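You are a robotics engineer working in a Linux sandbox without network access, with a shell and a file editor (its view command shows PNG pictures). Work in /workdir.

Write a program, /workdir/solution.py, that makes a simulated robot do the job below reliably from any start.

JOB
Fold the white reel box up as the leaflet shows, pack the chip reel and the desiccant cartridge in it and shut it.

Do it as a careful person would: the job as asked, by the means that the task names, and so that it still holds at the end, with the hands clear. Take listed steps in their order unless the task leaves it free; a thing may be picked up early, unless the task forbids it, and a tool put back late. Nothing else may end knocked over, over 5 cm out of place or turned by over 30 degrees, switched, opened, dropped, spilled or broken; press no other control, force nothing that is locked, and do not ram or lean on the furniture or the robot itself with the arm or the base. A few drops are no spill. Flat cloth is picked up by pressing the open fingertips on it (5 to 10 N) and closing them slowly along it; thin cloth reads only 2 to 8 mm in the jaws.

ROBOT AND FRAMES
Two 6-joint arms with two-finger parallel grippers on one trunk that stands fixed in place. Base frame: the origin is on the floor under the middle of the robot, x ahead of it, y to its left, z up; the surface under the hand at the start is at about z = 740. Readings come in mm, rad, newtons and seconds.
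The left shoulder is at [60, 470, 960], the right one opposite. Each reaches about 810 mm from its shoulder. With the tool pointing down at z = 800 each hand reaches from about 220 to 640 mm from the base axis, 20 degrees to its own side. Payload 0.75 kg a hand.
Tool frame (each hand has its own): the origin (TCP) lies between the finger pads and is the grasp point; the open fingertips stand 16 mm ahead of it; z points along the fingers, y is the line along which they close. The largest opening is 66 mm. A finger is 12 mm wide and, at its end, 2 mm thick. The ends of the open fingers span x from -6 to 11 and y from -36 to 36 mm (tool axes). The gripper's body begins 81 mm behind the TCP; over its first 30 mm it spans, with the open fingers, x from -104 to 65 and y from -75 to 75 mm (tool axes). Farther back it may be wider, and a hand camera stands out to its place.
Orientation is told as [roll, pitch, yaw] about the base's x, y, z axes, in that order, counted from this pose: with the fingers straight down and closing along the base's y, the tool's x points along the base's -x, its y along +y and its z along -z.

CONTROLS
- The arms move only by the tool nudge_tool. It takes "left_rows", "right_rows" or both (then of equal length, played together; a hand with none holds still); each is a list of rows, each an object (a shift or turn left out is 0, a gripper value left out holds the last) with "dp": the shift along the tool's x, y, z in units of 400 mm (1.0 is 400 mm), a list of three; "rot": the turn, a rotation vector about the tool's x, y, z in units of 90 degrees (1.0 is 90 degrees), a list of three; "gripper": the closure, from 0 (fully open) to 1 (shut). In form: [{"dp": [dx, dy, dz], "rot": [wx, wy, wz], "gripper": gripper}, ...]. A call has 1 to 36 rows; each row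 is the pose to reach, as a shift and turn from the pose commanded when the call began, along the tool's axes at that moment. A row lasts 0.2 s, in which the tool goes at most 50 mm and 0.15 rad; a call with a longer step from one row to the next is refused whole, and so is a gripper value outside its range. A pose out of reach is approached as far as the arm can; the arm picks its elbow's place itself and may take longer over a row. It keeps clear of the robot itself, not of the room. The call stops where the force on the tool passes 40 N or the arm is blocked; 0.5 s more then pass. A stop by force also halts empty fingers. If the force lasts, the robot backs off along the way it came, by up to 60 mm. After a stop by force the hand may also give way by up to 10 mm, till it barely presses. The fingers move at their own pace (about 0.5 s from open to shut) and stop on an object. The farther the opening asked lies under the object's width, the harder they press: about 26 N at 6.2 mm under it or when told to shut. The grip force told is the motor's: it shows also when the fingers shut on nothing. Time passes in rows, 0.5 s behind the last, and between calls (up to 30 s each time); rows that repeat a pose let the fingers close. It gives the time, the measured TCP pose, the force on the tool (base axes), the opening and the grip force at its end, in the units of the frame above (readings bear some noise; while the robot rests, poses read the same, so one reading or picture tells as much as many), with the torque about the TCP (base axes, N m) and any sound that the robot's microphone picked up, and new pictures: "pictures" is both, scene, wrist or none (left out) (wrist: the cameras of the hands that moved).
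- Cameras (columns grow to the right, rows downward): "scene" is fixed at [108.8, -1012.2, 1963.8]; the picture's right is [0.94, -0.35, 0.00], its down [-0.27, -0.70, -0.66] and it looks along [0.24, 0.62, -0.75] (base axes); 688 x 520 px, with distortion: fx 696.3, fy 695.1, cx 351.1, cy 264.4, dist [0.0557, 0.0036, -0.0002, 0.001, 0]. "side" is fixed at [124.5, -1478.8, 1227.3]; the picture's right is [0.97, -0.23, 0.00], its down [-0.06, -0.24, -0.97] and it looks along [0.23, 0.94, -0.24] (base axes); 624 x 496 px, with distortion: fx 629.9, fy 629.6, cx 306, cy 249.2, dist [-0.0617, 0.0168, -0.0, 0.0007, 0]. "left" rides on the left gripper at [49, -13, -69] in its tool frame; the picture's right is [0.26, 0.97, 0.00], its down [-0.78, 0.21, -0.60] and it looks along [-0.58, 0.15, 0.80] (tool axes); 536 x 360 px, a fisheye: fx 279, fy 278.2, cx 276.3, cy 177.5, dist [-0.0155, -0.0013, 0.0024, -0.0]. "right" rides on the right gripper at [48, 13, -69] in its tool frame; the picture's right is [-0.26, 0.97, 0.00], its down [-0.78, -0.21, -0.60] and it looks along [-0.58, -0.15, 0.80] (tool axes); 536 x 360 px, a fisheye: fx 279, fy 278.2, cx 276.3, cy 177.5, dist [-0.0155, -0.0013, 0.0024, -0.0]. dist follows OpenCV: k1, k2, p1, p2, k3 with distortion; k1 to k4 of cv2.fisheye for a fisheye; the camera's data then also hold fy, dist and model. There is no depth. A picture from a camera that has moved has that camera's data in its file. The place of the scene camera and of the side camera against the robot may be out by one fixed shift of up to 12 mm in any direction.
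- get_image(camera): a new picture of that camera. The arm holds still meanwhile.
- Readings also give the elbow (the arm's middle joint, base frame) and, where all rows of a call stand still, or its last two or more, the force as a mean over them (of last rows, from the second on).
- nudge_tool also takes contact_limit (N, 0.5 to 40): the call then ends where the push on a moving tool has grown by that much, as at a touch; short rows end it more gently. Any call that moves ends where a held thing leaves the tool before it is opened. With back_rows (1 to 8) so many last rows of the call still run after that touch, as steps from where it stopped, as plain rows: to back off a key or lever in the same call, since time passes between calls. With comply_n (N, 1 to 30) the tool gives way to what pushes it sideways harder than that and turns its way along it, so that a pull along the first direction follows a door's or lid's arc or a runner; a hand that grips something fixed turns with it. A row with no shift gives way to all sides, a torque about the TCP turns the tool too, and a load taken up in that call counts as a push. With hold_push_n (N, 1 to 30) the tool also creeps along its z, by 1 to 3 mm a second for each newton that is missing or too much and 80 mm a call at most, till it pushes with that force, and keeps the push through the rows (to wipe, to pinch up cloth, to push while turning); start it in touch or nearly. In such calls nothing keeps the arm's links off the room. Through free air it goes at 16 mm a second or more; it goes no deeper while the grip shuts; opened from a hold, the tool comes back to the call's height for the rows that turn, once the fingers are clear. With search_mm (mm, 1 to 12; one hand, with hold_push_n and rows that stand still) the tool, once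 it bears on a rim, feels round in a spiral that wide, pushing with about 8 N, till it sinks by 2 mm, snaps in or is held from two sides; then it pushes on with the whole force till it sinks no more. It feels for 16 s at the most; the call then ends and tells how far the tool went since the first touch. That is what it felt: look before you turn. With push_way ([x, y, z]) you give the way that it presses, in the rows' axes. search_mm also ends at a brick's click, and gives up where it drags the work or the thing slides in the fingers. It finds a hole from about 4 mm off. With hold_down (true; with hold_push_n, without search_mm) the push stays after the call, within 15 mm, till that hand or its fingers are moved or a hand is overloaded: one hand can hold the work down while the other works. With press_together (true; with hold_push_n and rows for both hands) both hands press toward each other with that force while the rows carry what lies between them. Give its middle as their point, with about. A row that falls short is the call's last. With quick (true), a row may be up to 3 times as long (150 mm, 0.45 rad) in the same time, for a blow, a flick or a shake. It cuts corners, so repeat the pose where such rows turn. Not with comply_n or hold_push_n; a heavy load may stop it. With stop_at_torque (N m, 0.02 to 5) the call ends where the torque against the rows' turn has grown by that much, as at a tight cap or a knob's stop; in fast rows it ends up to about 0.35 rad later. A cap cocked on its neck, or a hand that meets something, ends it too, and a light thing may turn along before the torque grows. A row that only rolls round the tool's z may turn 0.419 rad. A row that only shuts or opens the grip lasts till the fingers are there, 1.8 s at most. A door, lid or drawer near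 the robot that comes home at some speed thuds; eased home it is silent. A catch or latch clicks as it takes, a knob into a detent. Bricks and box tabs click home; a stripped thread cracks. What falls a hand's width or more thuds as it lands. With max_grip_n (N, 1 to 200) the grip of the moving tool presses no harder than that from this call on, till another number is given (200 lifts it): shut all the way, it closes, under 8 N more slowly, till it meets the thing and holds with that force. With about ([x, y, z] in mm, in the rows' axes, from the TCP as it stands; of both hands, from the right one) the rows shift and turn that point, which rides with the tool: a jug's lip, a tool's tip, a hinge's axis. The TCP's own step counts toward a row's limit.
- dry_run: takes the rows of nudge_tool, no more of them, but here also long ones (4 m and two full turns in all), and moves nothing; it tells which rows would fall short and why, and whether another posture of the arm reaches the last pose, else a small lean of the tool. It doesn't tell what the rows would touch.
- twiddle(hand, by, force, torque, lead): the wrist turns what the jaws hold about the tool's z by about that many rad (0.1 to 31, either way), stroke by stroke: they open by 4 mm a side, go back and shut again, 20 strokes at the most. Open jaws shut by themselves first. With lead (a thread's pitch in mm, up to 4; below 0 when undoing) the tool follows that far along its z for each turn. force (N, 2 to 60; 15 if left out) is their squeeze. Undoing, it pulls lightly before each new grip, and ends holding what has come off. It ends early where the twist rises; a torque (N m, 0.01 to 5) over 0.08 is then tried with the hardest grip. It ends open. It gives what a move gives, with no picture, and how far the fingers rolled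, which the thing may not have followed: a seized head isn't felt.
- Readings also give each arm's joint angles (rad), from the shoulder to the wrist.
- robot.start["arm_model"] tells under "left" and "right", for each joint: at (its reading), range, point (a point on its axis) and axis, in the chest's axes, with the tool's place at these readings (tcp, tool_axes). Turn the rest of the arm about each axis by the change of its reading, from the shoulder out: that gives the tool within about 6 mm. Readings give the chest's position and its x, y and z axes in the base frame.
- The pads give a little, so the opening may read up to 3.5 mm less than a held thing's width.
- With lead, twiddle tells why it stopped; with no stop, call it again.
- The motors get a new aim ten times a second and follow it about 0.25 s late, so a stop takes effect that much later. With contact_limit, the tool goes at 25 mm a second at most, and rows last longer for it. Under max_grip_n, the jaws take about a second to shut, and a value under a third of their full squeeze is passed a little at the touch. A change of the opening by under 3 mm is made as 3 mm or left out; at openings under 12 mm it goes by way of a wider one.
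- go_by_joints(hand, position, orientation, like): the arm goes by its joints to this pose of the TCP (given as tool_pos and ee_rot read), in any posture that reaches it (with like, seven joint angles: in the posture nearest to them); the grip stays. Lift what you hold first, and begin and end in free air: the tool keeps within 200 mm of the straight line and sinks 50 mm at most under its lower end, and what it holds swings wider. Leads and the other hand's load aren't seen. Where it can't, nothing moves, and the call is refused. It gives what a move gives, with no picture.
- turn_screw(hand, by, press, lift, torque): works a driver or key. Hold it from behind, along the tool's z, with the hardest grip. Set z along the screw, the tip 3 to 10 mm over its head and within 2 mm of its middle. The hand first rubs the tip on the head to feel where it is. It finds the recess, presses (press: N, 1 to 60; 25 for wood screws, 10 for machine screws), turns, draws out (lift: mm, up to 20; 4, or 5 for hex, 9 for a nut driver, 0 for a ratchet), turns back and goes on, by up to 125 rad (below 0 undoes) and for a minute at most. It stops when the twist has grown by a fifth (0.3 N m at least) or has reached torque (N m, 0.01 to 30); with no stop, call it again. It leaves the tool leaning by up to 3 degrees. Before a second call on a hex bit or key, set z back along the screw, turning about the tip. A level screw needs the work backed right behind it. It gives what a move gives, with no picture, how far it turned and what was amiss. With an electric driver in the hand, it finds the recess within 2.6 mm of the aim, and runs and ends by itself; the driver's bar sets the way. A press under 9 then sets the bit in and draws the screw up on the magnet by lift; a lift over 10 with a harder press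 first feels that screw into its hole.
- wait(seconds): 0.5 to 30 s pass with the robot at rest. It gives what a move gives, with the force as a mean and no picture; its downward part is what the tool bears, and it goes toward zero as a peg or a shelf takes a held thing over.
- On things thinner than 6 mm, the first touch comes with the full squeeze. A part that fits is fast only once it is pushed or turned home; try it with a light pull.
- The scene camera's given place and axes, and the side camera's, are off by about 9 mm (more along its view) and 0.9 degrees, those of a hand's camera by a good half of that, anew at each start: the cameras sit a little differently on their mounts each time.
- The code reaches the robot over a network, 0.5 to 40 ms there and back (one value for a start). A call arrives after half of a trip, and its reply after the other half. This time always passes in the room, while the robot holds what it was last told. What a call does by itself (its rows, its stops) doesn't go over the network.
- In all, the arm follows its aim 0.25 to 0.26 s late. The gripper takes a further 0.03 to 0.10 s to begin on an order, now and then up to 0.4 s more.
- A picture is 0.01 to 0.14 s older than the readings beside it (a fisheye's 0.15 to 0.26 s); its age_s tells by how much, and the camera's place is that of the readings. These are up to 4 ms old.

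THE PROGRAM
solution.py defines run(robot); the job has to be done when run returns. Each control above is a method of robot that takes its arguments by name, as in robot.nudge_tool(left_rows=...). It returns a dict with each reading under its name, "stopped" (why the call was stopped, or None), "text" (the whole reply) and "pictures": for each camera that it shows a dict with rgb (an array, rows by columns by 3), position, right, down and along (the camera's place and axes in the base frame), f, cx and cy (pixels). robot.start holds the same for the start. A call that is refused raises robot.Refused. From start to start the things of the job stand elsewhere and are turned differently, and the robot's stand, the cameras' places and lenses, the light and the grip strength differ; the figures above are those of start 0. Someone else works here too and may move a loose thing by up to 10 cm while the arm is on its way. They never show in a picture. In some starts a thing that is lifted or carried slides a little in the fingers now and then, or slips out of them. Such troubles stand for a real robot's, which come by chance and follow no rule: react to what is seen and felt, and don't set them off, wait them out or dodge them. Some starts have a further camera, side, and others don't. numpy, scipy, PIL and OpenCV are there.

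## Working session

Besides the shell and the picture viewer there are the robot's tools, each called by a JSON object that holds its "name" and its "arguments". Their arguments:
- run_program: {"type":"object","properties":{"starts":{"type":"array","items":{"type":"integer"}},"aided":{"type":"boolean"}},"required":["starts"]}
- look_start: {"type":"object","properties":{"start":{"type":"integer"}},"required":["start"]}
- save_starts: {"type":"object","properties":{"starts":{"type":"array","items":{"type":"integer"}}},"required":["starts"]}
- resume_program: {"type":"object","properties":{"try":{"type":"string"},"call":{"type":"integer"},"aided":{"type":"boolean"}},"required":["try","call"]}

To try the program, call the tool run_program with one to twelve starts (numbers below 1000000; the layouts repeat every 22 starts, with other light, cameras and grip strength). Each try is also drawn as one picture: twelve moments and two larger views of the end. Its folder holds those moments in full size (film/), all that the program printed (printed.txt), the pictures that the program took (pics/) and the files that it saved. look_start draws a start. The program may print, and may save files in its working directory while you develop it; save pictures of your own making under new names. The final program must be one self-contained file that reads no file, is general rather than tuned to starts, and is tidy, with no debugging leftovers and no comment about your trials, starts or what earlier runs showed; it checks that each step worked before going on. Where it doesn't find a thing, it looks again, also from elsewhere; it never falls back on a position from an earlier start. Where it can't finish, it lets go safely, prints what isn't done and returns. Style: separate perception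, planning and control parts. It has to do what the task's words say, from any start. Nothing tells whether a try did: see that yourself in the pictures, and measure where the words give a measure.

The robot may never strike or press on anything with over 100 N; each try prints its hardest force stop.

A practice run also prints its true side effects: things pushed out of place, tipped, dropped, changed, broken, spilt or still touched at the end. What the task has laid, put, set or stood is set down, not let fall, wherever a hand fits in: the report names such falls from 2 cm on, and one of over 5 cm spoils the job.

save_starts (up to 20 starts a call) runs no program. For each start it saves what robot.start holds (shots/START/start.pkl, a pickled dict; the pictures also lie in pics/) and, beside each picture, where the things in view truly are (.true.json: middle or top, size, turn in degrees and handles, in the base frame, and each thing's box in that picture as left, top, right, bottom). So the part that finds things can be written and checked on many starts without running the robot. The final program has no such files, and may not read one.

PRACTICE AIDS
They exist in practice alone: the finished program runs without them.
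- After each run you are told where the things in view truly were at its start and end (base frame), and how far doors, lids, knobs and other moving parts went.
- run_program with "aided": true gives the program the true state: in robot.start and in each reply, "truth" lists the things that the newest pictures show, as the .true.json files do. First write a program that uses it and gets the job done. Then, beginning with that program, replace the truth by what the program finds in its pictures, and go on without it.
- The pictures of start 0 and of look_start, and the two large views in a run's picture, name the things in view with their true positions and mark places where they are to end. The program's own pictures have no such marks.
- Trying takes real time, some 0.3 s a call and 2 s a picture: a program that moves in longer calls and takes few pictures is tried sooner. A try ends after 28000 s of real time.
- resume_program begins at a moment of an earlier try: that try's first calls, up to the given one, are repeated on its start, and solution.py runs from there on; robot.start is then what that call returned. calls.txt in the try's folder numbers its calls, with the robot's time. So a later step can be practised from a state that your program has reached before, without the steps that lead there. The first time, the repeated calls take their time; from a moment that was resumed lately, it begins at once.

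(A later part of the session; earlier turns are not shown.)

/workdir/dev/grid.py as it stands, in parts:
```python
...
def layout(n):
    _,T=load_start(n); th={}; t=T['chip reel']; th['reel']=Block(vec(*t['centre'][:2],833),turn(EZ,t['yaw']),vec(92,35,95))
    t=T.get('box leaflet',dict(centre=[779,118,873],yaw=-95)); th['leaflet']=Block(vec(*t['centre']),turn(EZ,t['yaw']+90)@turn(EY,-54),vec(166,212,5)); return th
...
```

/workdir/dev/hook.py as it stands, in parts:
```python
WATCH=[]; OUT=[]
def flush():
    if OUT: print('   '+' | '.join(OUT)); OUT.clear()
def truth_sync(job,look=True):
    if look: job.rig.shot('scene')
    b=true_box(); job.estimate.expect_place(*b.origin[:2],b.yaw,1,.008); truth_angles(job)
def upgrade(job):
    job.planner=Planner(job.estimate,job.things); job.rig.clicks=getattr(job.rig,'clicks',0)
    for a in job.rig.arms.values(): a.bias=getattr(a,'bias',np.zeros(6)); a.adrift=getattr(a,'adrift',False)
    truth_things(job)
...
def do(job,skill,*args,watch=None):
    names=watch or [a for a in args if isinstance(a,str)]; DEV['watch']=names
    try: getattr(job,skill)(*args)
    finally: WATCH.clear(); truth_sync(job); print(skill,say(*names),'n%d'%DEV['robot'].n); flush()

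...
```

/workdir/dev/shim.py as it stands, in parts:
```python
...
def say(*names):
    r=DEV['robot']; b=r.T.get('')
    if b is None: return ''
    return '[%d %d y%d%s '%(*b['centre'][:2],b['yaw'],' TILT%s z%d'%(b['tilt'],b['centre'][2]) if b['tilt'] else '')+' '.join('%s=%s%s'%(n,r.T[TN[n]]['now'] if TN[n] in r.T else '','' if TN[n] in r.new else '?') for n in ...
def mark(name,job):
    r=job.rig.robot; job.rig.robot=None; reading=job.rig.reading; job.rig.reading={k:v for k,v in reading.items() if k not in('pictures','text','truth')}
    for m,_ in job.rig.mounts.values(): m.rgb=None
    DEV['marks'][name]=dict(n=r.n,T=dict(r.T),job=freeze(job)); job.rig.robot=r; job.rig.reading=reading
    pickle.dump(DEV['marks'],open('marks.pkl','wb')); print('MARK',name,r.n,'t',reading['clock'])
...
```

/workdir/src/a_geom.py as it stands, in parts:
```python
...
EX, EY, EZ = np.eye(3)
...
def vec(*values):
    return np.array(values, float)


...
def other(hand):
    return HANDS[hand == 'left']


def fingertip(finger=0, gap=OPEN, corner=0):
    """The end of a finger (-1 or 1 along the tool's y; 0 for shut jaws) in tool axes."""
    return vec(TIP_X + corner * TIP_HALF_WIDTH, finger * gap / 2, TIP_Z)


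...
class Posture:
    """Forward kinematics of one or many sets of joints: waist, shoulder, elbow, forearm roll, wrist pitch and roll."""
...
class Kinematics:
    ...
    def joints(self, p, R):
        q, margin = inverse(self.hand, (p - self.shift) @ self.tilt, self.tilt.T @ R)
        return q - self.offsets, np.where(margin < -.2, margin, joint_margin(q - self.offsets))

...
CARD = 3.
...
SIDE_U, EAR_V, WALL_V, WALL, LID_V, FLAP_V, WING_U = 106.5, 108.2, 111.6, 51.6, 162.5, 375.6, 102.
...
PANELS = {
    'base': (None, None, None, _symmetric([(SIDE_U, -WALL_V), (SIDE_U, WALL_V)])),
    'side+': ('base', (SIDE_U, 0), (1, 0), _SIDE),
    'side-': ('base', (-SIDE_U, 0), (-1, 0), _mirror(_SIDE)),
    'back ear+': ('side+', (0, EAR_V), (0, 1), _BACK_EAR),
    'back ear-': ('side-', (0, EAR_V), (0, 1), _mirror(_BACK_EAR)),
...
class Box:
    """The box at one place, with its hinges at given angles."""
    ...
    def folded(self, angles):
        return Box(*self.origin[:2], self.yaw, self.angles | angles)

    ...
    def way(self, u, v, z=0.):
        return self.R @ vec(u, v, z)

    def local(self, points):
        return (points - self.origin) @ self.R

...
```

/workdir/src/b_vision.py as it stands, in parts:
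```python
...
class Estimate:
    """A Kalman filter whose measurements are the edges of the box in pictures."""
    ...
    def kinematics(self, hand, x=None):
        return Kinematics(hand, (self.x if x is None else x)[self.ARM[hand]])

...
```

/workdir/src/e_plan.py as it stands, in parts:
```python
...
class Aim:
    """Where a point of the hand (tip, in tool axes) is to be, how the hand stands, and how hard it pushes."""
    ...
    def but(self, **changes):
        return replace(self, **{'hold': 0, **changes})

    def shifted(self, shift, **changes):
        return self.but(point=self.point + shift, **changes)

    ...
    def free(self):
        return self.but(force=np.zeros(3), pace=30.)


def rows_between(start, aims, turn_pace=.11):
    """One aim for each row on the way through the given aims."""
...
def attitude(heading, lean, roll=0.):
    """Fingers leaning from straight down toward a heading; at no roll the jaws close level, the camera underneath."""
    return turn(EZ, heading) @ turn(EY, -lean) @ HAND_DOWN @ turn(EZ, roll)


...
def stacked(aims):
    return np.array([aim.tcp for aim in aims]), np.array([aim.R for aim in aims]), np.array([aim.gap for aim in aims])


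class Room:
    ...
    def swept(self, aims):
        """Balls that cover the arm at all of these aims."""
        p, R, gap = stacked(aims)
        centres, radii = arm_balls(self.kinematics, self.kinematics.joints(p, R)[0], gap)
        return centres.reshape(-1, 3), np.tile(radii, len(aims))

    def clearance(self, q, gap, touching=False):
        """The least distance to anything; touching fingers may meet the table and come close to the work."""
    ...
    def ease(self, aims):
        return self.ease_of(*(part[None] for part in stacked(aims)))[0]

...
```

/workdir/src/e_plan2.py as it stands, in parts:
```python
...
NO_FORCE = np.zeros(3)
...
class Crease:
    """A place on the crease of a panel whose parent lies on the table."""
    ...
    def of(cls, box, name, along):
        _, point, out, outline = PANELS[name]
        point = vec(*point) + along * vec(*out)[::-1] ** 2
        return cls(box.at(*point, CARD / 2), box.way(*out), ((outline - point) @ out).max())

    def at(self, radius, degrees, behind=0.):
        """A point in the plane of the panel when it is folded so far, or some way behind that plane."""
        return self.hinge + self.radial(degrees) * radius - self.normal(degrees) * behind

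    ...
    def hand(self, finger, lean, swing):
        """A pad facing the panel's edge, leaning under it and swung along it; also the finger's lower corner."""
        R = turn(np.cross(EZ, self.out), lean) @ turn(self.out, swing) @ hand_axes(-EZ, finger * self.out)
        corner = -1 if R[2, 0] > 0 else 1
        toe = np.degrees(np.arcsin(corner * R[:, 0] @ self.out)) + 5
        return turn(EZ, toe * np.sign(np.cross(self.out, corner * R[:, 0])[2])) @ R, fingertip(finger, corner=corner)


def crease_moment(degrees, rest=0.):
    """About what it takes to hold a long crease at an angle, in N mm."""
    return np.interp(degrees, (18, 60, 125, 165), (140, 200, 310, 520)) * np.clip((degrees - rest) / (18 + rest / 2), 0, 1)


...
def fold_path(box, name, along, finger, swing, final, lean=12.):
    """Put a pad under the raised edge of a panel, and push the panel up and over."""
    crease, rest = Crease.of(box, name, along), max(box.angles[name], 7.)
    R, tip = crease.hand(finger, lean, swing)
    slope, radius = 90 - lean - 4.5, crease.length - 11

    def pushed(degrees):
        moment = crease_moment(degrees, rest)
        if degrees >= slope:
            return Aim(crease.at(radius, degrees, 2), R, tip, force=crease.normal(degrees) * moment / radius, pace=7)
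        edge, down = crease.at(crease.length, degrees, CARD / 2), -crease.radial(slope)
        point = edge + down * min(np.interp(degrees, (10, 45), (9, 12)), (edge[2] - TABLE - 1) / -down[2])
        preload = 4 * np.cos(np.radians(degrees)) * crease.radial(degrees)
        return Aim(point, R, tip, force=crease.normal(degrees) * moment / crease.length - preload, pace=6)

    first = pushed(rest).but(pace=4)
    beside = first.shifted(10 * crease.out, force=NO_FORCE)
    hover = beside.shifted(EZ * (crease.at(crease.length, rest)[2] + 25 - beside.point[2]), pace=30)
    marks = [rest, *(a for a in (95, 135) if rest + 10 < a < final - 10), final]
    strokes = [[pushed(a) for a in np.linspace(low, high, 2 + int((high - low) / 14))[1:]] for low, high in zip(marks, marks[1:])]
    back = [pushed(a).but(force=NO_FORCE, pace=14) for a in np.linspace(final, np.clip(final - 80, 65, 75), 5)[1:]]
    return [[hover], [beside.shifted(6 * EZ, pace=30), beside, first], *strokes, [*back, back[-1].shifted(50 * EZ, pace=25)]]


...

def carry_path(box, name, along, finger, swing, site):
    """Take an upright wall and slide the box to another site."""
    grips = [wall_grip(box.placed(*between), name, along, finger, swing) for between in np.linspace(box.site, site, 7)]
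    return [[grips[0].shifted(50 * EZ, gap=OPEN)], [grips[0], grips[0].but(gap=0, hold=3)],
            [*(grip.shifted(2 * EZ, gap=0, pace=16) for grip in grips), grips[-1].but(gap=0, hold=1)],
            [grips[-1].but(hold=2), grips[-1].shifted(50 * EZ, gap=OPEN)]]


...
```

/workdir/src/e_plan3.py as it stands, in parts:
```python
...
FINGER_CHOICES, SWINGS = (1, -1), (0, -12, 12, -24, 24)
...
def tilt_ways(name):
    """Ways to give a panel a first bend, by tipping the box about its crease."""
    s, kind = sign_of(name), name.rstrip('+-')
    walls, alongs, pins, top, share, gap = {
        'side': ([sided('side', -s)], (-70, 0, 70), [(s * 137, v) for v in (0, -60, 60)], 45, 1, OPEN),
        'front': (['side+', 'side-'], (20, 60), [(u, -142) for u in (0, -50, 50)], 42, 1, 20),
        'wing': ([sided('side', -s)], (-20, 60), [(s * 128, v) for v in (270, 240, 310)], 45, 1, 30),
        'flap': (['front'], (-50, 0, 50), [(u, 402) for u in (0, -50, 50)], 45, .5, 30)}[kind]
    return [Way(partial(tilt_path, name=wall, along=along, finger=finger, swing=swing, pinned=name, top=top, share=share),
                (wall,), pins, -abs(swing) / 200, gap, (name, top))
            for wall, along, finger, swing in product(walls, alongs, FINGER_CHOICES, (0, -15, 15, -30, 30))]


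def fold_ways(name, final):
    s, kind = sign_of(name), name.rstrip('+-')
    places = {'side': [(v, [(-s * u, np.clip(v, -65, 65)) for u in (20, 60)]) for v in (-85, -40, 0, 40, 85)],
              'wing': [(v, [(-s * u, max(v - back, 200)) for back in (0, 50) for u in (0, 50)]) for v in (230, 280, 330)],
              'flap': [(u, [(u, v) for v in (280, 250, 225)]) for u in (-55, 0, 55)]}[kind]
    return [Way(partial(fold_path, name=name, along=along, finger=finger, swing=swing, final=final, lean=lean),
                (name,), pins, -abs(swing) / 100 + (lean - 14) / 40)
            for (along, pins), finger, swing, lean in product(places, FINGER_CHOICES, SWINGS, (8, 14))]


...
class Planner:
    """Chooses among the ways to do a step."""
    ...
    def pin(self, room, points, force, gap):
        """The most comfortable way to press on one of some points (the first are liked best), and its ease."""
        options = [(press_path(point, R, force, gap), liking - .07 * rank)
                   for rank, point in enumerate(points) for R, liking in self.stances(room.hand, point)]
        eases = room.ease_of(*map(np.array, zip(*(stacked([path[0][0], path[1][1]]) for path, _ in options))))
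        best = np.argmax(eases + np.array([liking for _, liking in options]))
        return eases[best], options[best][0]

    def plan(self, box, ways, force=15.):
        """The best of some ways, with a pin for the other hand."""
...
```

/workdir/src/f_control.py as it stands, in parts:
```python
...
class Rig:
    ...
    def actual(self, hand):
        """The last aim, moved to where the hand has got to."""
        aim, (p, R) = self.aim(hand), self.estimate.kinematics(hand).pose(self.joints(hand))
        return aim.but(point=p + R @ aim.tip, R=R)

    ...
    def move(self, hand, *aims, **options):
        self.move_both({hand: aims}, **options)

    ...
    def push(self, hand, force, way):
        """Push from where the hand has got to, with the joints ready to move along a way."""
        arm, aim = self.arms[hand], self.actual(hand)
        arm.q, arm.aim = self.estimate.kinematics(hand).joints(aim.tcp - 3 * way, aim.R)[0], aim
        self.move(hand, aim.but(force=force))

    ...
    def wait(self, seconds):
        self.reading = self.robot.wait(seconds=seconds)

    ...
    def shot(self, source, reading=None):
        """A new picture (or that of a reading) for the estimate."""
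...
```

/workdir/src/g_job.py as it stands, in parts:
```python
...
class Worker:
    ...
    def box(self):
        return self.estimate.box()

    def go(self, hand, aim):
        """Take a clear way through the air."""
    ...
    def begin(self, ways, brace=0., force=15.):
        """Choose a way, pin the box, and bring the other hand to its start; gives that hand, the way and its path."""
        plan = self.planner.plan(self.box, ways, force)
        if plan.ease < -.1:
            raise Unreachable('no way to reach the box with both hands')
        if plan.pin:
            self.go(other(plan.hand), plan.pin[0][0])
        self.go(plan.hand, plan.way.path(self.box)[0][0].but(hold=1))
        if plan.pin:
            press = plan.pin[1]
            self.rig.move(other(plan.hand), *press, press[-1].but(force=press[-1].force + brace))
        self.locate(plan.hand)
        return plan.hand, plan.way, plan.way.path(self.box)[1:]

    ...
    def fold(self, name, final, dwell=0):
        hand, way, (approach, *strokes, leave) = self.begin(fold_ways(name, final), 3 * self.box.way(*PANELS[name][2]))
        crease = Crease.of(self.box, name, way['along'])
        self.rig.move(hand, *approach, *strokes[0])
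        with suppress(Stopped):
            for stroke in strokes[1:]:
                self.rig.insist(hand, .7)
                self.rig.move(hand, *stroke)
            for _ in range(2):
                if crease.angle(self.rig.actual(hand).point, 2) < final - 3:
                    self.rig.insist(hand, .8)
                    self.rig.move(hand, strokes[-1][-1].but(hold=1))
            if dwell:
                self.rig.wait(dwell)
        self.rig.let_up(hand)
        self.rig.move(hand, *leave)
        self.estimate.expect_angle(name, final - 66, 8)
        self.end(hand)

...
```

```bash
cd /workdir
python3 - <<'E'
p='src/e_plan2.py'; s=open(p).read()
s=s.replace('''        return cls(box.at(*point, CARD / 2), box.way(*out), ((outline - point) @ out).max())''','''        return cls(box.at(*point, CARD / 2), box.way(*out), FLAP_V - WALL_V if name == 'back' else ((outline - point) @ out).max())''')
s=s.replace('''    slope, radius = 90 - lean - 4.5, crease.length - 11
''','''    slope, under, firmness = 90 - lean - 4.5, *((28, 0) if name == 'back' else (11, 4))
    radius = crease.length - under
''').replace("min(np.interp(degrees, (10, 45), (9, 12)),","min(np.interp(degrees, (10, 45), (under - 2, under + 1)),").replace("preload = 4 * np","preload = firmness * np")
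s=s.replace('''def carry_path(''','''def shut_path(box, heading, roll):
    """Push the lid over with shut jaws, close enough to its hinge to keep the back wall upright; then press it home."""
    def pushed(back, lid, radius, force):
        shape = box.folded({'back': back, 'lid': lid})
        R = box.R @ attitude(heading - 90, np.interp(back + lid, (60, 120, 180), (75, 55, 28)), roll)
        return Aim(shape.at(0, LID_V + radius, -2, 'lid'), R, gap=0, force=force * shape.frames['lid'][0][:, 2], pace=9)

    back, lid = box.angles['back'], box.angles['lid']
    behind = pushed(back - 14, lid, 150, 0).but(pace=25)
    arc = [pushed(*step) for step in ((back, lid, 150, 0), (72, lid + 6, 125, 1), (90, max(lid + 10, 32), 90, 2), (91, 48, 85, 2.5),
                                      (91, 60, 85, 3), (91, 72, 88, 3), (91, 82, 92, 3.5), (91, 89, 100, 4))]
    home = pushed(90, 90, 185, 6)
    return [[behind], arc[:3], arc[3:5], arc[5:7], arc[7:], [home.but(hold=2)], [home.free().shifted(40 * EZ, pace=6)]]


def carry_path(''')
open(p,'w').write(s)
p='src/e_plan3.py'; s=open(p).read()
s=s.replace('''        'flap': (['front']''','''        'back': (['side+', 'side-'], (-60, -10), [(u, v) for v in (200, 240) for u in (0, -40, 40)], 48, 1, 30),
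        'flap': (['front']''')
s=s.replace('''              'flap': [(u,''','''              'back': [(u, [(u, v) for v in (-30, -60, 0)]) for u in (-40, 0, 40)],
              'flap': [(u,''').replace("product(places, FINGER_CHOICES, SWINGS, (8, 14))","product(places, FINGER_CHOICES, SWINGS, (24, 32) if kind == 'back' else (8, 14))")
open(p,'w').write(s)
E
cat > dev/x1.py <<'E'
def shut(job):
    b=job.box; rig=job.rig; WATCH[:]=['left','back','lid','wing+','wing-','flap']
    room=job.planner.room('right',b)
    opts=[Aim(b.at(0,-114.5,38),b.R@attitude(90,l,r),fingertip(corner=-1 if r==0 else 1),50) for l in (30,40,50) for r in (0,180)]
    a=max(opts,key=lambda a:room.ease([a])+a.R[1,2]/2); print('block',room.ease([a]),a.R[:,2])
    job.go('right',a.shifted(b.way(0,-20,20))); rig.move('right',a.shifted(b.way(0,-8)),a.but(pace=4,hold=1))
    room=job.planner.room('left',None,room.swept([a])); P=max((shut_path(b,h,r) for h in (0,15,30,45) for r in (0,90,180,270)),key=lambda p:room.ease(sum(p,[])))
    print('ease',room.ease(sum(P,[])),P[0][0].R)
    job.go('left',P[0][0])
    for st in P[1:-1]: rig.move('left',*st); rig.shot('scene'); print(say(*WATCH[1:]))
    rig.wait(10); mark('pressed',job); rig.move('left',*P[-1]); rig.wait(5); truth_sync(job); print(say(*WATCH[1:])); flush()
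def trial(robot,job):
    upgrade(job); truth_sync(job); W=['back','lid','flap']
    do(job,'tilt','back',watch=W); mark('back0',job); do(job,'fold','back',118,15,watch=W); mark('raised',job); shut(job)
E
dev/mk "pre hook x1" 059_start17 flap; cat > /tmp/t.py <<'E'
exec(open('/workdir/dev/grid.py').read().split("if __name__")[0])
pl=Planner(Estimate(),layout(17)); A={**WG,'flap':104}
for ways,a in((tilt_ways('back'),{}),(fold_ways('back',118),{'back':9})):
    p=pl.plan(Box(378,-149,np.radians(-7),A|a),ways); print(p.ease,p.hand,p.way and p.way.path.keywords)
E
python3 /tmp/t.py
```

```text
call 291
0.1998952321867621 right {'name': 'side-', 'along': -60, 'finger': -1, 'swing': 0, 'pinned': 'back', 'top': 48, 'share': 1}
-0.21266141005502823 left {'name': 'back', 'along': -40, 'finger': 1, 'swing': -24, 'final': 118, 'lean': 32}
```

```bash
cd /workdir && python3 - <<'E'
p='src/e_plan2.py'; s=open(p).read()
s=s.replace('''    R, tip = crease.hand(finger, lean, swing)
    slope, under, firmness = 90 - lean - 4.5, *((28, 0) if name == 'back' else (11, 4))
    radius = crease.length - under

    def pushed(degrees):
        moment = crease_moment(degrees, rest)
''','''    under, firmness, more_lean = (26, 0, 32) if name == 'back' else (11, 4, 0)
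    radius = crease.length - under

    def pushed(degrees):
        leaning = lean + np.interp(degrees, (20, 80), (0, more_lean))
        (R, tip), slope, moment = crease.hand(finger, leaning, swing), 90 - leaning - 4.5, crease_moment(degrees, rest)
''')
open(p,'w').write(s)
E
python3 /tmp/t.py; dev/mk "pre hook x1" 059_start17 flap
```

```text
0.1998952321867621 right {'name': 'side-', 'along': -60, 'finger': -1, 'swing': 0, 'pinned': 'back', 'top': 48, 'share': 1}
0.7649404588884782 left {'name': 'back', 'along': 0, 'finger': 1, 'swing': 0, 'final': 118, 'lean': 32}
call 291
```

{"name": "resume_program", "arguments": {"try": "059_start17", "call": 291, "aided": true}}

```text
start 17: the program ran to its end; ended at 818 s after 27 calls; force stops 0; side effects: ship box front is still touched; picture: runs/060_start17/film.png
truly, at the start (base frame, mm): white reel box middle [413.0, 61.0, 741.0], turned -21.0 degrees; chip reel middle [626.0, -257.0, 835.0], turned 32.0 degrees; white reel box inside top [414.0, 63.0, 743.0], turned -21.0 degrees; desiccant cartridge middle [373.0, 518.0, 748.0], turned 145.0 degrees; white reel box left back ear middle [339.0, 236.0, 741.0], turned to 0.0 degrees (shut 90.0, open 0.0); white reel box back wall middle [462.0, 189.0, 741.0], turned to -0.0 degrees (shut 90.0, open 0.0); white reel box left side middle [290.0, 108.0, 741.0], turned to 0.0 degrees (shut 90.0, open 0.0); white reel box left lid wing middle [396.0, 360.0, 741.0], turned to 0.0 degrees (shut 90.0, open 0.0); white reel box lid middle [509.0, 312.0, 741.0], turned to 0.0 degrees (shut 90.0, open 0.0); white reel box right back ear middle [585.0, 142.0, 741.0], turned to 0.0 degrees (shut 90.0, open 0.0); white reel box right side middle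 [537.0, 14.0, 741.0], turned to 0.0 degrees (shut 90.0, open 0.0); white reel box left front ear middle [241.0, -20.0, 741.0], turned to -0.0 degrees (shut 90.0, open 0.0); white reel box right lid wing middle [625.0, 272.0, 741.0], turned to 0.0 degrees (shut 90.0, open 0.0); white reel box front wall middle [364.0, -67.0, 741.0], turned to -0.0 degrees (shut 90.0, open 0.0); white reel box lid flap middle [555.0, 432.0, 741.0], turned to 0.0 degrees (shut 90.0, open 0.0); white reel box wall top middle [354.0, -94.0, 741.0], turned to -0.0 degrees (shut 90.0, open 0.0)
truly, at the end (base frame, mm): white reel box middle [378.0, -148.0, 742.0], turned -8.0 degrees; chip reel middle [626.0, -257.0, 835.0], turned 32.0 degrees; white reel box inside top [378.0, -146.0, 743.0], turned -8.0 degrees; desiccant cartridge middle [373.0, 518.0, 748.0], turned 145.0 degrees; white reel box wall top middle [363.0, -255.0, 793.0], turned to 81.6 degrees (shut 90.0, open 0.0); white reel box front wall middle [363.0, -259.0, 767.0], turned to 89.5 degrees (shut 90.0, open 0.0); white reel box inner wall middle [364.0, -252.0, 769.0], turned to 97.5 degrees (shut 90.0, open 0.0); white reel box right front ear middle [440.0, -266.0, 767.0], turned to 89.6 degrees (shut 90.0, open 0.0); white reel box left front ear middle [286.0, -245.0, 768.0], turned to 89.6 degrees (shut 90.0, open 0.0); white reel box right side middle [483.0, -162.0, 767.0], turned to 90.3 degrees (shut 90.0, open 0.0); white reel box left side middle [272.0, -133.0, 767.0], turned to 89.2 degrees (shut 90.0, open 0.0); white reel box right back ear middle [470.0, -49.0, 767.0], turned to 84.7 degrees (shut 90.0, open 0.0); white reel box left back ear middle [315.0, -26.0, 767.0], turned to 82.3 degrees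 (shut 90.0, open 0.0); reel holder middle [624.0, -258.0, 761.0], turned -58.0 degrees; white reel box back wall middle [396.0, -12.0, 745.0], turned to 7.0 degrees (shut 90.0, open 0.0); white reel box lid flap middle [427.0, 217.0, 785.0], turned to 103.7 degrees (shut 90.0, open 0.0)
truly, parts that move: white reel box left back ear turns from 90 (shut) to 0 (open) degrees: 0 at the start, 0 to 85.9 on the way, 82.3 at the end; white reel box back wall turns from 90 (shut) to 0 (open) degrees: -0 at the start, -6.2 to 44.3 on the way, 7 at the end; white reel box left side turns from 90 (shut) to 0 (open) degrees: 0 at the start, 0 to 90.8 on the way, 89.2 at the end; white reel box left lid wing turns from 90 (shut) to 0 (open) degrees: 0 at the start, 0 to 144.7 on the way, 85.9 at the end; white reel box lid turns from 90 (shut) to 0 (open) degrees: 0 at the start, -2.3 to 3.3 on the way, -2.3 at the end; white reel box right back ear turns from 90 (shut) to 0 (open) degrees: 0 at the start, 0 to 87 on the way, 84.7 at the end; white reel box right side turns from 90 (shut) to 0 (open) degrees: 0 at the start, 0 to 91.5 on the way, 90.3 at the end; white reel box left front ear turns from 90 (shut) to 0 (open) degrees: -0 at the start, -0 to 89.6 on the way, 89.6 at the end
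tilt [377 -149 y-8 back=4.9? lid=-2.1 flap=103.6] n303
   0.10 right nside- a-60 f-1 s0 | (-2,1,-0)-0/0/104 | (0,-1,1)44/3/104 t48 | (1,2,1)4/0/104 t4
MARK back0 303 t 758.4
fold [378 -148 y-8 back=7.0? lid=-2.3 flap=103.7] n316
   0.73 left nback a0 f1 s0 l32 | (-2,-1,-2)7/-2/? | (-1,-1,0)7/-2/? | w7/-2/? | (2,2,-1)7/?/?
MARK raised 316 t 812.9
block 0.3307332396611614 [ 0.1  0.8 -0.6]
ease -1.0 [[ 1.  -0.  -0.1]
 [-0.1 -0.3 -1. ]
 [-0.   1.  -0.3]]
way:883 < go:1478 < shut:1755 < trial:1760 <run_path>.Unreachable: no clear way for the left hand
```

```bash
cd /workdir && python3 - <<'E'
p='src/e_plan2.py'; s=open(p).read()
s=s.replace("    crease, rest = Crease.of(box, name, along), max(box.angles[name], 7.)\n","    crease, rest = Crease.of(box, name, along), max(box.angles[name] + .8 * box.angles['lid'] * (name == 'back'), 6.)\n")
s=s.replace("    beside = first.shifted(10 * crease.out, force=NO_FORCE)\n    hover = beside.shifted(EZ * (crease.at(crease.length, rest)[2] + 25","    beside = first.shifted((8 + under * np.sin(np.radians(lean))) * crease.out, force=NO_FORCE)\n    hover = beside.shifted(EZ * (crease.at(crease.length, rest)[2] + 25")
open(p,'w').write(s)
E
sed -i "s/do(job,'tilt','back',watch=W); mark('back0',job); //" dev/x1.py; dev/mk "pre hook x1" 060_start17 back0
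cat > /tmp/t.py <<'E'
exec(open('/workdir/dev/grid.py').read().split("if __name__")[0])
pl=Planner(Estimate(),layout(17)); A={**WG,'flap':104,'back':40,'lid':25}; b=Box(378,-149,np.radians(-7),A); room=pl.room('left')
for h in (0,15,30,45): print([round(room.ease(sum(shut_path(b,h,r),[])),2) for r in (0,90,180,270)])
E
python3 /tmp/t.py
```

```text
call 303
[np.float64(-7.14), np.float64(-1.0), np.float64(-6.68), np.float64(-7.09)]
[np.float64(-6.13), np.float64(-1.0), np.float64(-5.6), np.float64(-5.96)]
[np.float64(-5.75), np.float64(-1.0), np.float64(-5.19), np.float64(-5.48)]
[np.float64(-1.0), np.float64(-1.0), np.float64(-1.0), np.float64(-1.0)]
```

{"name": "resume_program", "arguments": {"try": "060_start17", "call": 303, "aided": true}}

```text
start 17: the program ran to its end; ended at 771 s after 7 calls; force stops 1, the hardest at 40 N; side effects: ship box is still touched; picture: runs/061_start17/film.png
truly, at the start (base frame, mm): white reel box middle [413.0, 61.0, 741.0], turned -21.0 degrees; chip reel middle [626.0, -257.0, 835.0], turned 32.0 degrees; white reel box inside top [414.0, 63.0, 743.0], turned -21.0 degrees; desiccant cartridge middle [373.0, 518.0, 748.0], turned 145.0 degrees; white reel box left back ear middle [339.0, 236.0, 741.0], turned to 0.0 degrees (shut 90.0, open 0.0); white reel box back wall middle [462.0, 189.0, 741.0], turned to -0.0 degrees (shut 90.0, open 0.0); white reel box left side middle [290.0, 108.0, 741.0], turned to 0.0 degrees (shut 90.0, open 0.0); white reel box left lid wing middle [396.0, 360.0, 741.0], turned to 0.0 degrees (shut 90.0, open 0.0); white reel box lid middle [509.0, 312.0, 741.0], turned to 0.0 degrees (shut 90.0, open 0.0); white reel box right back ear middle [585.0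, 142.0, 741.0], turned to 0.0 degrees (shut 90.0, open 0.0); white reel box right side middle [537.0, 14.0, 741.0], turned to 0.0 degrees (shut 90.0, open 0.0); white reel box left front ear middle [241.0, -20.0, 741.0], turned to -0.0 degrees (shut 90.0, open 0.0); white reel box right lid wing middle [625.0, 272.0, 741.0], turned to 0.0 degrees (shut 90.0, open 0.0); white reel box front wall middle [364.0, -67.0, 741.0], turned to -0.0 degrees (shut 90.0, open 0.0); white reel box lid flap middle [555.0, 432.0, 741.0], turned to 0.0 degrees (shut 90.0, open 0.0); white reel box wall top middle [354.0, -94.0, 741.0], turned to -0.0 degrees (shut 90.0, open 0.0)
truly, at the end (base frame, mm): white reel box middle [378.0, -149.0, 741.0], turned -8.0 degrees; chip reel middle [626.0, -257.0, 835.0], turned 32.0 degrees; white reel box inside top [378.0, -148.0, 743.0], turned -8.0 degrees; desiccant cartridge middle [373.0, 518.0, 748.0], turned 145.0 degrees; white reel box lid flap middle [429.0, 215.0, 788.0], turned to 103.6 degrees (shut 90.0, open 0.0); white reel box inner wall middle [363.0, -253.0, 768.0], turned to 97.5 degrees (shut 90.0, open 0.0); white reel box front wall middle [362.0, -260.0, 767.0], turned to 89.5 degrees (shut 90.0, open 0.0); white reel box wall top middle [362.0, -257.0, 793.0], turned to 81.6 degrees (shut 90.0, open 0.0); white reel box lid middle [415.0, 116.0, 758.0], turned to -2.6 degrees (shut 90.0, open 0.0); white reel box left front ear middle [286.0, -246.0, 767.0], turned to 89.6 degrees (shut 90.0, open 0.0); white reel box right front ear middle [439.0, -267.0, 767.0], turned to 89.6 degrees (shut 90.0, open 0.0); white reel box left side middle [272.0, -134.0, 767.0], turned to 89.2 degrees (shut 90.0, open 0.0);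 white reel box right side middle [483.0, -164.0, 767.0], turned to 90.3 degrees (shut 90.0, open 0.0); white reel box right lid wing middle [515.0, 104.0, 779.0], turned to 94.8 degrees (shut 90.0, open 0.0); white reel box left lid wing middle [313.0, 133.0, 779.0], turned to 85.9 degrees (shut 90.0, open 0.0); white reel box right back ear middle [470.0, -50.0, 767.0], turned to 84.7 degrees (shut 90.0, open 0.0)
truly, parts that move: white reel box left back ear turns from 90 (shut) to 0 (open) degrees: 0 at the start, 0 to 85.9 on the way, 82.3 at the end; white reel box back wall turns from 90 (shut) to 0 (open) degrees: -0 at the start, -0 to 44.3 on the way, 4.9 at the end; white reel box left side turns from 90 (shut) to 0 (open) degrees: 0 at the start, 0 to 90.3 on the way, 89.2 at the end; white reel box left lid wing turns from 90 (shut) to 0 (open) degrees: 0 at the start, 0 to 85.9 on the way, 85.9 at the end; white reel box lid turns from 90 (shut) to 0 (open) degrees: 0 at the start, -2.6 to 3.3 on the way, -2.6 at the end; white reel box right back ear turns from 90 (shut) to 0 (open) degrees: 0 at the start, 0 to 87 on the way, 84.7 at the end; white reel box right side turns from 90 (shut) to 0 (open) degrees: 0 at the start, 0 to 91.5 on the way, 90.3 at the end; white reel box left front ear turns from 90 (shut) to 0 (open) degrees: -0 at the start, -0 to 89.6 on the way, 89.6 at the end
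fold [378 -149 y-8 back=4.9? lid=-2.6 flap=103.6] n310
   0.73 left nback a0 f1 s0 l32 | (0,0,0)?/-3/104
move_both:1362 < move:1348 < fold:1568 < do:1739 < trial:1760 <run_path>.Stopped: stopped in row 14 (right hand): the force on the tool passed its limit at 40 N (the readings are from after the stop); the commanded pose is now the measured one
```

```bash
cd /workdir && grep -E "^#|right_ft" runs/061_start17/texts.txt | cut -c1-80 | tail -8; cat >> /tmp/t.py <<'E'
for h,r in((15,0),(15,90),(15,270)):
    P=sum(shut_path(b,h,r),[]); q,m=room.kinematics.joints(*stacked(P)[:2]); print(h,r); print(np.c_[[a.point for a in P],np.degrees(q),m*57,room.clearance(q,0,True)][[0,1,3,5,8,9]].round(0))
E
python3 /tmp/t.py | tail -21
```

```text
#306 nudge_tool {'left_rows': 10}
right_ft_force: [1.0, 0.0, 4.4]
#307 nudge_tool {'right_rows': 6}
right_ft_force: [-7.8, -11.8, 33.6]
#308 get_image {'camera': 'left'}
#309 nudge_tool {'left_rows': 36}
right_ft_force: [-1.8, -2.2, 4.2]
#310 get_image {'camera': 'scene'}
15 0
[[ 409.  104.  878.  -27.   30.  119. -113.   60.  150.   24.   90.]
 [ 404.   67.  909.  -32.   26.  115. -113.   52.  143.   31.  123.]
 [ 386.  -87.  868.  -52.   39.   82.  -69.   25.   86.   14.  114.]
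 [ 383. -111.  837.  -56.   48.   66.  -33.   33.   49.   21.  107.]
 [ 379. -138.  796.  -59.   66.   32.  -13.   56.   28.    3.   88.]
 [ 369. -222.  796.  -64.   77.   11.   -9.   66.   20.  -82.   78.]]
15 90
[[ 409.  104.  878.  -27.   30.  119. -114.   60. -119.   39.   89.]
 [ 404.   67.  909.  -33.   26.  116. -113.   52. -126.   41.  123.]
 [ 386.  -87.  868.  -52.   39.   83.  -71.   25.  178.   -4.  111.]
 [ 383. -111.  837.  -56.   47.   68.  -33.   32.  140.   20.  103.]
 [ 379. -138.  796.  -59.   64.   36.  -13.   54.  118.    5.   90.]
 [ 369. -222.  796.  -64.   77.   11.   -9.   65.  110.  -77.   60.]]
15 270
[[ 409.  104.  878.  -26.   31.  118. -113.   60.   60.   38.   89.]
 [ 404.   67.  909.  -32.   27.  115. -112.   53.   53.   41.  123.]
 [ 386.  -87.  868.  -52.   40.   82.  -69.   25.   -3.   14.  114.]
 [ 383. -111.  837.  -55.   48.   66.  -33.   33.  -40.   21.  107.]
 [ 379. -138.  796.  -59.   66.   34.  -13.   56.  -62.    4.   89.]
 [ 369. -222.  796.  -63.   77.   11.  -10.   65.  -69.  -80.   78.]]
```

```bash
cd /workdir && python3 - <<'E'
p='src/g_job.py'; s=open(p).read()
s=s.replace('''            press = plan.pin[1]
            self.rig.move(other(plan.hand), *press, press[-1].but(force=press[-1].force + brace))
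''','''            near, press = plan.pin[1]
            self.rig.move(other(plan.hand), near, press.but(force=-5 * EZ, hold=1))
            self.rig.push(other(plan.hand), press.force + brace, -EZ)
''').replace("self.begin(fold_ways(name, final), 3 * self.box.way(*PANELS[name][2]))","self.begin(fold_ways(name, final), 3 * self.box.way(*PANELS[name][2]) * (name != 'back'), 7 if name == 'back' else 14)")
open(p,'w').write(s)
s=open('dev/x1.py').read()
s=s.replace("mark('raised',job); shut","mark('raised',job); do(job,'carry',vec(400,-10,0),watch=W); mark('site',job); shut").replace("for h in (0,15,30,45)","for h in (-30,-15,0,15,30)")
open('dev/x1.py','w').write(s)
E
dev/mk "pre hook x1" 060_start17 back0
cat > /tmp/t.py <<'E'
exec(open('/workdir/dev/grid.py').read().split("if __name__")[0])
pl=Planner(Estimate(),layout(17)); A={**WG,'flap':104,'back':40,'lid':25}; b=Box(400,-10,0,A); room=pl.room('left')
for h in (-30,-15,0,15,30): print(['%.2f'%room.ease(sum(shut_path(b,h,r),[])) for r in (0,90,180,270)])
E
python3 /tmp/t.py
```

```text
call 303
['-1.55', '-1.00', '-1.35', '-1.71']
['0.34', '-1.00', '0.42', '0.31']
['0.69', '-1.00', '0.67', '0.70']
['-0.00', '-1.00', '-0.02', '0.00']
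['-0.73', '-1.00', '-0.72', '-0.71']
```

{"name": "resume_program", "arguments": {"try": "060_start17", "call": 303, "aided": true}}

```text
start 17: the program ran to its end; ended at 835 s after 22 calls; force stops 0; side effects: ship box front is still touched; picture: runs/062_start17/film.png
truly, at the start (base frame, mm): white reel box middle [413.0, 61.0, 741.0], turned -21.0 degrees; chip reel middle [626.0, -257.0, 835.0], turned 32.0 degrees; white reel box inside top [414.0, 63.0, 743.0], turned -21.0 degrees; desiccant cartridge middle [373.0, 518.0, 748.0], turned 145.0 degrees; white reel box left back ear middle [339.0, 236.0, 741.0], turned to 0.0 degrees (shut 90.0, open 0.0); white reel box back wall middle [462.0, 189.0, 741.0], turned to -0.0 degrees (shut 90.0, open 0.0); white reel box left side middle [290.0, 108.0, 741.0], turned to 0.0 degrees (shut 90.0, open 0.0); white reel box left lid wing middle [396.0, 360.0, 741.0], turned to 0.0 degrees (shut 90.0, open 0.0); white reel box lid middle [509.0, 312.0, 741.0], turned to 0.0 degrees (shut 90.0, open 0.0); white reel box right back ear middle [585.0, 142.0, 741.0], turned to 0.0 degrees (shut 90.0, open 0.0); white reel box right side middle [537.0, 14.0, 741.0], turned to 0.0 degrees (shut 90.0, open 0.0); white reel box left front ear middle [241.0, -20.0, 741.0], turned to -0.0 degrees (shut 90.0, open 0.0); white reel box right lid wing middle [625.0, 272.0, 741.0], turned to 0.0 degrees (shut 90.0, open 0.0); white reel box front wall middle [364.0, -67.0, 741.0], turned to -0.0 degrees (shut 90.0, open 0.0); white reel box lid flap middle [555.0, 432.0, 741.0], turned to 0.0 degrees (shut 90.0, open 0.0); white reel box wall top middle [354.0, -94.0, 741.0], turned to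 -0.0 degrees (shut 90.0, open 0.0)
truly, at the end (base frame, mm): white reel box middle [400.0, -15.0, 741.0], turned -1.0 degrees; chip reel middle [626.0, -257.0, 835.0], turned 32.0 degrees; white reel box inside top [400.0, -13.0, 743.0], turned -1.0 degrees; desiccant cartridge middle [373.0, 518.0, 748.0], turned 145.0 degrees; white reel box wall top middle [398.0, -123.0, 793.0], turned to 81.6 degrees (shut 90.0, open 0.0); white reel box front wall middle [398.0, -126.0, 767.0], turned to 89.5 degrees (shut 90.0, open 0.0); white reel box inner wall middle [398.0, -119.0, 768.0], turned to 97.5 degrees (shut 90.0, open 0.0); white reel box right front ear middle [475.0, -125.0, 767.0], turned to 89.6 degrees (shut 90.0, open 0.0); white reel box left front ear middle [320.0, -121.0, 767.0], turned to 89.6 degrees (shut 90.0, open 0.0); white reel box right side middle [507.0, -17.0, 767.0], turned to 90.3 degrees (shut 90.0, open 0.0); white reel box left side middle [293.0, -12.0, 767.0], turned to 89.3 degrees (shut 90.0, open 0.0); white reel box right back ear middle [481.0, 95.0, 767.0], turned to 84.6 degrees (shut 90.0, open 0.0); white reel box left back ear middle [324.0, 99.0, 767.0], turned to 82.3 degrees (shut 90.0, open 0.0); reel holder middle [624.0, -258.0, 761.0], turned -58.0 degrees; white reel box back wall middle [403.0, 123.0, 745.0], turned to 7.3 degrees (shut 90.0, open 0.0); white reel box lid flap middle [409.0, 353.0, 788.0], turned to 103.7 degrees (shut 90.0, open 0.0)
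truly, parts that move: white reel box left back ear turns from 90 (shut) to 0 (open) degrees: 0 at the start, 0 to 82.3 on the way, 82.3 at the end; white reel box back wall turns from 90 (shut) to 0 (open) degrees: -0 at the start, -0 to 8.4 on the way, 7.3 at the end; white reel box left side turns from 90 (shut) to 0 (open) degrees: 0 at the start, 0 to 89.3 on the way, 89.3 at the end; white reel box left lid wing turns from 90 (shut) to 0 (open) degrees: 0 at the start, 0 to 85.9 on the way, 85.8 at the end; white reel box lid turns from 90 (shut) to 0 (open) degrees: 0 at the start, -2.1 to 0 on the way, -2.1 at the end; white reel box right back ear turns from 90 (shut) to 0 (open) degrees: 0 at the start, 0 to 84.7 on the way, 84.6 at the end; white reel box right side turns from 90 (shut) to 0 (open) degrees: 0 at the start, 0 to 90.3 on the way, 90.3 at the end; white reel box left front ear turns from 90 (shut) to 0 (open) degrees: -0 at the start, -0 to 89.6 on the way, 89.6 at the end
fold [377 -149 y-8 back=8.4? lid=-1.8 flap=103.7] n318
   0.73 left nback a0 f1 s0 l32 | (-3,-1,-0)8/-2/? | (-1,-1,-3)8/-2/? | w8/-2/? | (-1,1,-2)8/?/?
MARK raised 318 t 813.5
carry [400 -15 y-1 back=7.3 lid=-2.1 flap=103.7] n323
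   0.75 right nside- a60 f-1 s0 s[400. -10.   0.] | (0,-0,1)7/-2/?
MARK site 323 t 829.0
block 0.3307332396611619 [ 0.   0.8 -0.6]
ease -0.34715074857905204 [[-0.1  1.   0.2]
 [ 0.3  0.2 -0.9]
 [-1.   0.  -0.3]]
go:1477 < shut:1756 < trial:1761 <run_path>.Unreachable: the left hand cannot reach
```

```bash
cd /workdir && grep -E "^#|left_tool_pos|left_gripper_w" runs/062_start17/texts.txt | cut -c1-70 | sed -n 8,32p | paste - - - ; ls runs/062_start17/pics | tail -8; cat > /tmp/t.py <<'E'
exec(open('/workdir/dev/grid.py').read().split("if __name__")[0])
b=Box(377,-149,np.radians(-8),{**WG,'flap':104,'back':7,'lid':-2})
for st in fold_path(b,'back',0,1,0,118,32): print([tuple(b.local(a.point)[1:].round().astype(int).tolist()) for a in st])
E
python3 /tmp/t.py
```

```text
#307 nudge_tool {'right_rows': 4}	left_tool_pos: [420.8, 210.6, 827.8]	left_gripper_width: 65.9
#308 nudge_tool {'right_rows': 1}	left_tool_pos: [420.8, 210.6, 827.8]	left_gripper_width: 65.9
#309 get_image {'camera': 'left'}	#310 nudge_tool {'left_rows': 36}	left_tool_pos: [417.4, 124.8, 925.4]
left_gripper_width: 65.9	#311 nudge_tool {'left_rows': 35}	left_tool_pos: [391.1, -60.3, 1008.0]
left_gripper_width: 65.9	#312 nudge_tool {'left_rows': 14}	left_tool_pos: [380.7, -153.0, 981.9]
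left_gripper_width: 65.9	#313 wait {'seconds': 15}	left_tool_pos: [380.9, -153.1, 982.0]
left_gripper_width: 65.9	#314 nudge_tool {'left_rows': 18}	left_tool_pos: [400.2, 56.3, 1032.8]
left_gripper_width: 65.9	#315 nudge_tool {'right_rows': 2}	left_tool_pos: [400.3, 55.9, 1033.7]
left_gripper_width: 65.9		
368_left.json
368_left.png
378_scene.json
378_scene.png
380_right.json
380_right.png
383_scene.json
383_scene.png
[(382, 54)]
[(382, 14), (382, 8), (360, 8)]
[(347, 65), (320, 119), (284, 166), (243, 200), (197, 224), (146, 237), (93, 239)]
[(46, 230), (2, 213)]
[(53, 232), (107, 239), (162, 234), (214, 216), (214, 266)]
```

```bash
cd /workdir && cp dev/x1.py dev/x2.py && cat > dev/x1.py <<'E'
def trial(robot,job):
    upgrade(job); truth_sync(job); W=['back','lid','flap']; rig=job.rig
    hand,way,st=job.begin(fold_ways('back',118),0,7); b=job.box; WATCH.clear()
    A=st[0]+rows_between(st[0][-1],st[1][:2])[2::3]
    for a in A:
        rig.move(hand,a.but(hold=1)); rig.shot('scene'); rig.shot(hand); print(b.local(rig.actual(hand).point).round(0),say(*W),robot.T['lid flap']['pivot'])
E
dev/mk "pre hook x1" 060_start17 back0
```

```text
call 303
```

{"name": "resume_program", "arguments": {"try": "060_start17", "call": 303, "aided": true}}

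```text
start 17: the program ran to its end; ended at 778 s after 33 calls; force stops 0; side effects: ship box is still touched; picture: runs/063_start17/film.png
truly, at the start (base frame, mm): white reel box middle [413.0, 61.0, 741.0], turned -21.0 degrees; chip reel middle [626.0, -257.0, 835.0], turned 32.0 degrees; white reel box inside top [414.0, 63.0, 743.0], turned -21.0 degrees; desiccant cartridge middle [373.0, 518.0, 748.0], turned 145.0 degrees; white reel box left back ear middle [339.0, 236.0, 741.0], turned to 0.0 degrees (shut 90.0, open 0.0); white reel box back wall middle [462.0, 189.0, 741.0], turned to -0.0 degrees (shut 90.0, open 0.0); white reel box left side middle [290.0, 108.0, 741.0], turned to 0.0 degrees (shut 90.0, open 0.0); white reel box left lid wing middle [396.0, 360.0, 741.0], turned to 0.0 degrees (shut 90.0, open 0.0); white reel box lid middle [509.0, 312.0, 741.0], turned to 0.0 degrees (shut 90.0, open 0.0); white reel box right back ear middle [585.0, 142.0, 741.0], turned to 0.0 degrees (shut 90.0, open 0.0); white reel box right side middle [537.0, 14.0, 741.0], turned to 0.0 degrees (shut 90.0, open 0.0); white reel box left front ear middle [241.0, -20.0, 741.0], turned to -0.0 degrees (shut 90.0, open 0.0); white reel box right lid wing middle [625.0, 272.0, 741.0], turned to 0.0 degrees (shut 90.0, open 0.0); white reel box front wall middle [364.0, -67.0, 741.0], turned to -0.0 degrees (shut 90.0, open 0.0); white reel box lid flap middle [555.0, 432.0, 741.0], turned to 0.0 degrees (shut 90.0, open 0.0); white reel box wall top middle [354.0, -94.0, 741.0], turned to -0.0 degrees (shut 90.0, open 0.0)
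truly, at the end (base frame, mm): white reel box middle [377.0, -149.0, 741.0], turned -8.0 degrees; chip reel middle [626.0, -257.0, 835.0], turned 32.0 degrees; white reel box inside top [377.0, -147.0, 743.0], turned -8.0 degrees; desiccant cartridge middle [373.0, 518.0, 748.0], turned 145.0 degrees; white reel box inner wall middle [363.0, -253.0, 768.0], turned to 97.5 degrees (shut 90.0, open 0.0); white reel box front wall middle [362.0, -260.0, 767.0], turned to 89.5 degrees (shut 90.0, open 0.0); white reel box wall top middle [362.0, -257.0, 793.0], turned to 81.6 degrees (shut 90.0, open 0.0); white reel box left front ear middle [286.0, -246.0, 767.0], turned to 89.6 degrees (shut 90.0, open 0.0); white reel box right side middle [482.0, -163.0, 767.0], turned to 90.3 degrees (shut 90.0, open 0.0); white reel box left side middle [271.0, -135.0, 767.0], turned to 89.2 degrees (shut 90.0, open 0.0); white reel box lid flap middle [426.0, 214.0, 791.0], turned to 103.7 degrees (shut 90.0, open 0.0); white reel box lid middle [413.0, 117.0, 760.0], turned to -1.8 degrees (shut 90.0, open 0.0); white reel box right lid wing middle [512.0, 105.0, 780.0], turned to 94.8 degrees (shut 90.0, open 0.0); white reel box left lid wing middle [310.0, 132.0, 780.0], turned to 85.9 degrees (shut 90.0, open 0.0); white reel box right back ear middle [469.0, -50.0, 767.0], turned to 84.7 degrees (shut 90.0, open 0.0); white reel box left back ear middle [314.0, -28.0, 767.0], turned to 82.3 degrees (shut 90.0, open 0.0)
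truly, parts that move: white reel box left back ear turns from 90 (shut) to 0 (open) degrees: 0 at the start, 0 to 82.3 on the way, 82.3 at the end; white reel box back wall turns from 90 (shut) to 0 (open) degrees: -0 at the start, -0 to 4.9 on the way, 4.9 at the end; white reel box left side turns from 90 (shut) to 0 (open) degrees: 0 at the start, 0 to 89.2 on the way, 89.2 at the end; white reel box left lid wing turns from 90 (shut) to 0 (open) degrees: 0 at the start, 0 to 85.9 on the way, 85.9 at the end; white reel box lid turns from 90 (shut) to 0 (open) degrees: 0 at the start, -3.9 to 0 on the way, -1.8 at the end; white reel box right back ear turns from 90 (shut) to 0 (open) degrees: 0 at the start, 0 to 84.7 on the way, 84.7 at the end; white reel box right side turns from 90 (shut) to 0 (open) degrees: 0 at the start, 0 to 90.3 on the way, 90.3 at the end; white reel box left front ear turns from 90 (shut) to 0 (open) degrees: -0 at the start, -0 to 89.6 on the way, 89.6 at the end
[ -2. 382.  22.] [377 -149 y-8 back=4.9? lid=-2.1 flap=103.6] [427.0, 223.0, 756.0]
[ -2. 382.  18.] [377 -149 y-8 back=4.9? lid=-2.1 flap=103.6] [427.0, 223.0, 756.0]
[  4. 366.  17.] [377 -149 y-8 back=4.9? lid=-3.9 flap=126.2] [427.0, 223.0, 742.0]
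[  3. 358.  35.] [377 -149 y-8 back=4.9? lid=-2.9 flap=131.8] [427.0, 223.0, 756.0]
[  1. 351.  52.] [377 -149 y-8 back=4.9? lid=-2.2 flap=129.3] [427.0, 222.0, 765.0]
[ -0. 345.  68.] [377 -149 y-8 back=4.9? lid=-1.8 flap=106.2] [427.0, 222.0, 771.0]
[ -0. 338.  84.] [377 -149 y-8 back=4.9? lid=-1.8 flap=103.7] [427.0, 222.0, 771.0]
[ -1. 330. 101.] [377 -149 y-8 back=4.9? lid=-1.8 flap=103.7] [427.0, 222.0, 771.0]
[ -1. 321. 116.] [377 -149 y-8 back=4.9? lid=-1.8 flap=103.7] [427.0, 222.0, 771.0]
```

```bash
cd /workdir && cat > /tmp/t.py <<'E'
exec(open('/workdir/dev/lib.py').read())
S,L=pickle.load(open('/workdir/runs/063_start17/rec.pkl','rb'))
for l in L[:9]:
    P=lambda q:Posture(l['h'],q).p
    print(l['n'],l['h'],'z %.0f'%l['z'],'dq',((l['meas']-l['q'])*1000).round(0),'rub',l['rub'].round(1),'dp',(P(l['meas'])-P(l['q'])).round(1),l['F'])
E
python3 /tmp/t.py
```

```text
305 right z 778 dq [ -7.  -6.   3.  -0.   7. -10.] rub [ 1.  1.  1.  1. -1.  1.] dp [ 0.1 -2.8  1.5] [1.3, 1.2, 4.2]
306 left z 805 dq [-0.  3.  2.  2. -8.  3.] rub [ 1.  1. -1. -1. -1.  1.] dp [ 0.4  0.8 -2.1] [-5.6, 2.5, 1.7]
307 right z 743 dq [ -4.  -8.   6. -11.   7.   6.] rub [ 1.   1.   0.6  1.  -1.  -1. ] dp [-0.8 -3.   1.6] [-2.0, -3.3, 13.8]
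308 right z 745 dq [-0.  0. -0.  0. -0. -1.] rub [ 1.   1.   0.4  1.  -1.  -1. ] dp [ 0.1 -0.1 -0.1] [-3.0, -2.1, 14.5]
310 left z 765 dq [-0.  0. 10. -2. -9.  2.] rub [ 1.  1.  1. -1. -1.  1.] dp [-1.9  1.6 -2.5] [0.3, 0.3, 3.8]
313 left z 759 dq [ 0. -2.  9. -1. -8. -1.] rub [ 1.  1.  1. -1. -1.  1.] dp [-1.5  1.6 -1.4] [-0.2, -0.5, 2.9]
316 left z 759 dq [16.  3.  1.  3. -5.  4.] rub [-1.  1. -1. -1. -1. -1.] dp [ 4.8  6.7 -1.7] [-3.0, 4.8, 3.7]
319 left z 775 dq [ 7.  0. -2.  7. -3. -1.] rub [-1. -1. -1.  1. -1. -1.] dp [ 3.1  3.2 -0.1] [1.0, 1.9, -5.7]
322 left z 792 dq [ 0. -0. -1.  5. -6. -2.] rub [-1. -1. -1.  1. -1. -1.] dp [ 1.4  0.6 -0.1] [1.4, -0.7, -5.9]
```

```bash
cd /workdir && python3 - <<'E'
p='src/e_plan2.py'; s=open(p).read()
s=s.replace("under, firmness, more_lean = (26, 0, 32) if name == 'back' else (11, 4, 0)","at_first, under, firmness, more_lean = (45, 26, 0, 32) if name == 'back' else (9, 11, 4, 0)")
s=s.replace("(under - 2, under + 1)","(at_first, under + 1)").replace("(8 + under * np.sin(np.radians(lean)))","(8 + at_first * np.sin(np.radians(lean)))")
s=s.replace("max(box.angles[name] + .8 * box.angles['lid'] * (name == 'back'), 6.)","max(box.angles[name], 7.) if name != 'back' else 4.")
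open(p,'w').write(s)
E
cp dev/x2.py dev/x1.py; dev/mk "pre hook x1" 060_start17 back0
```

```text
call 303
```

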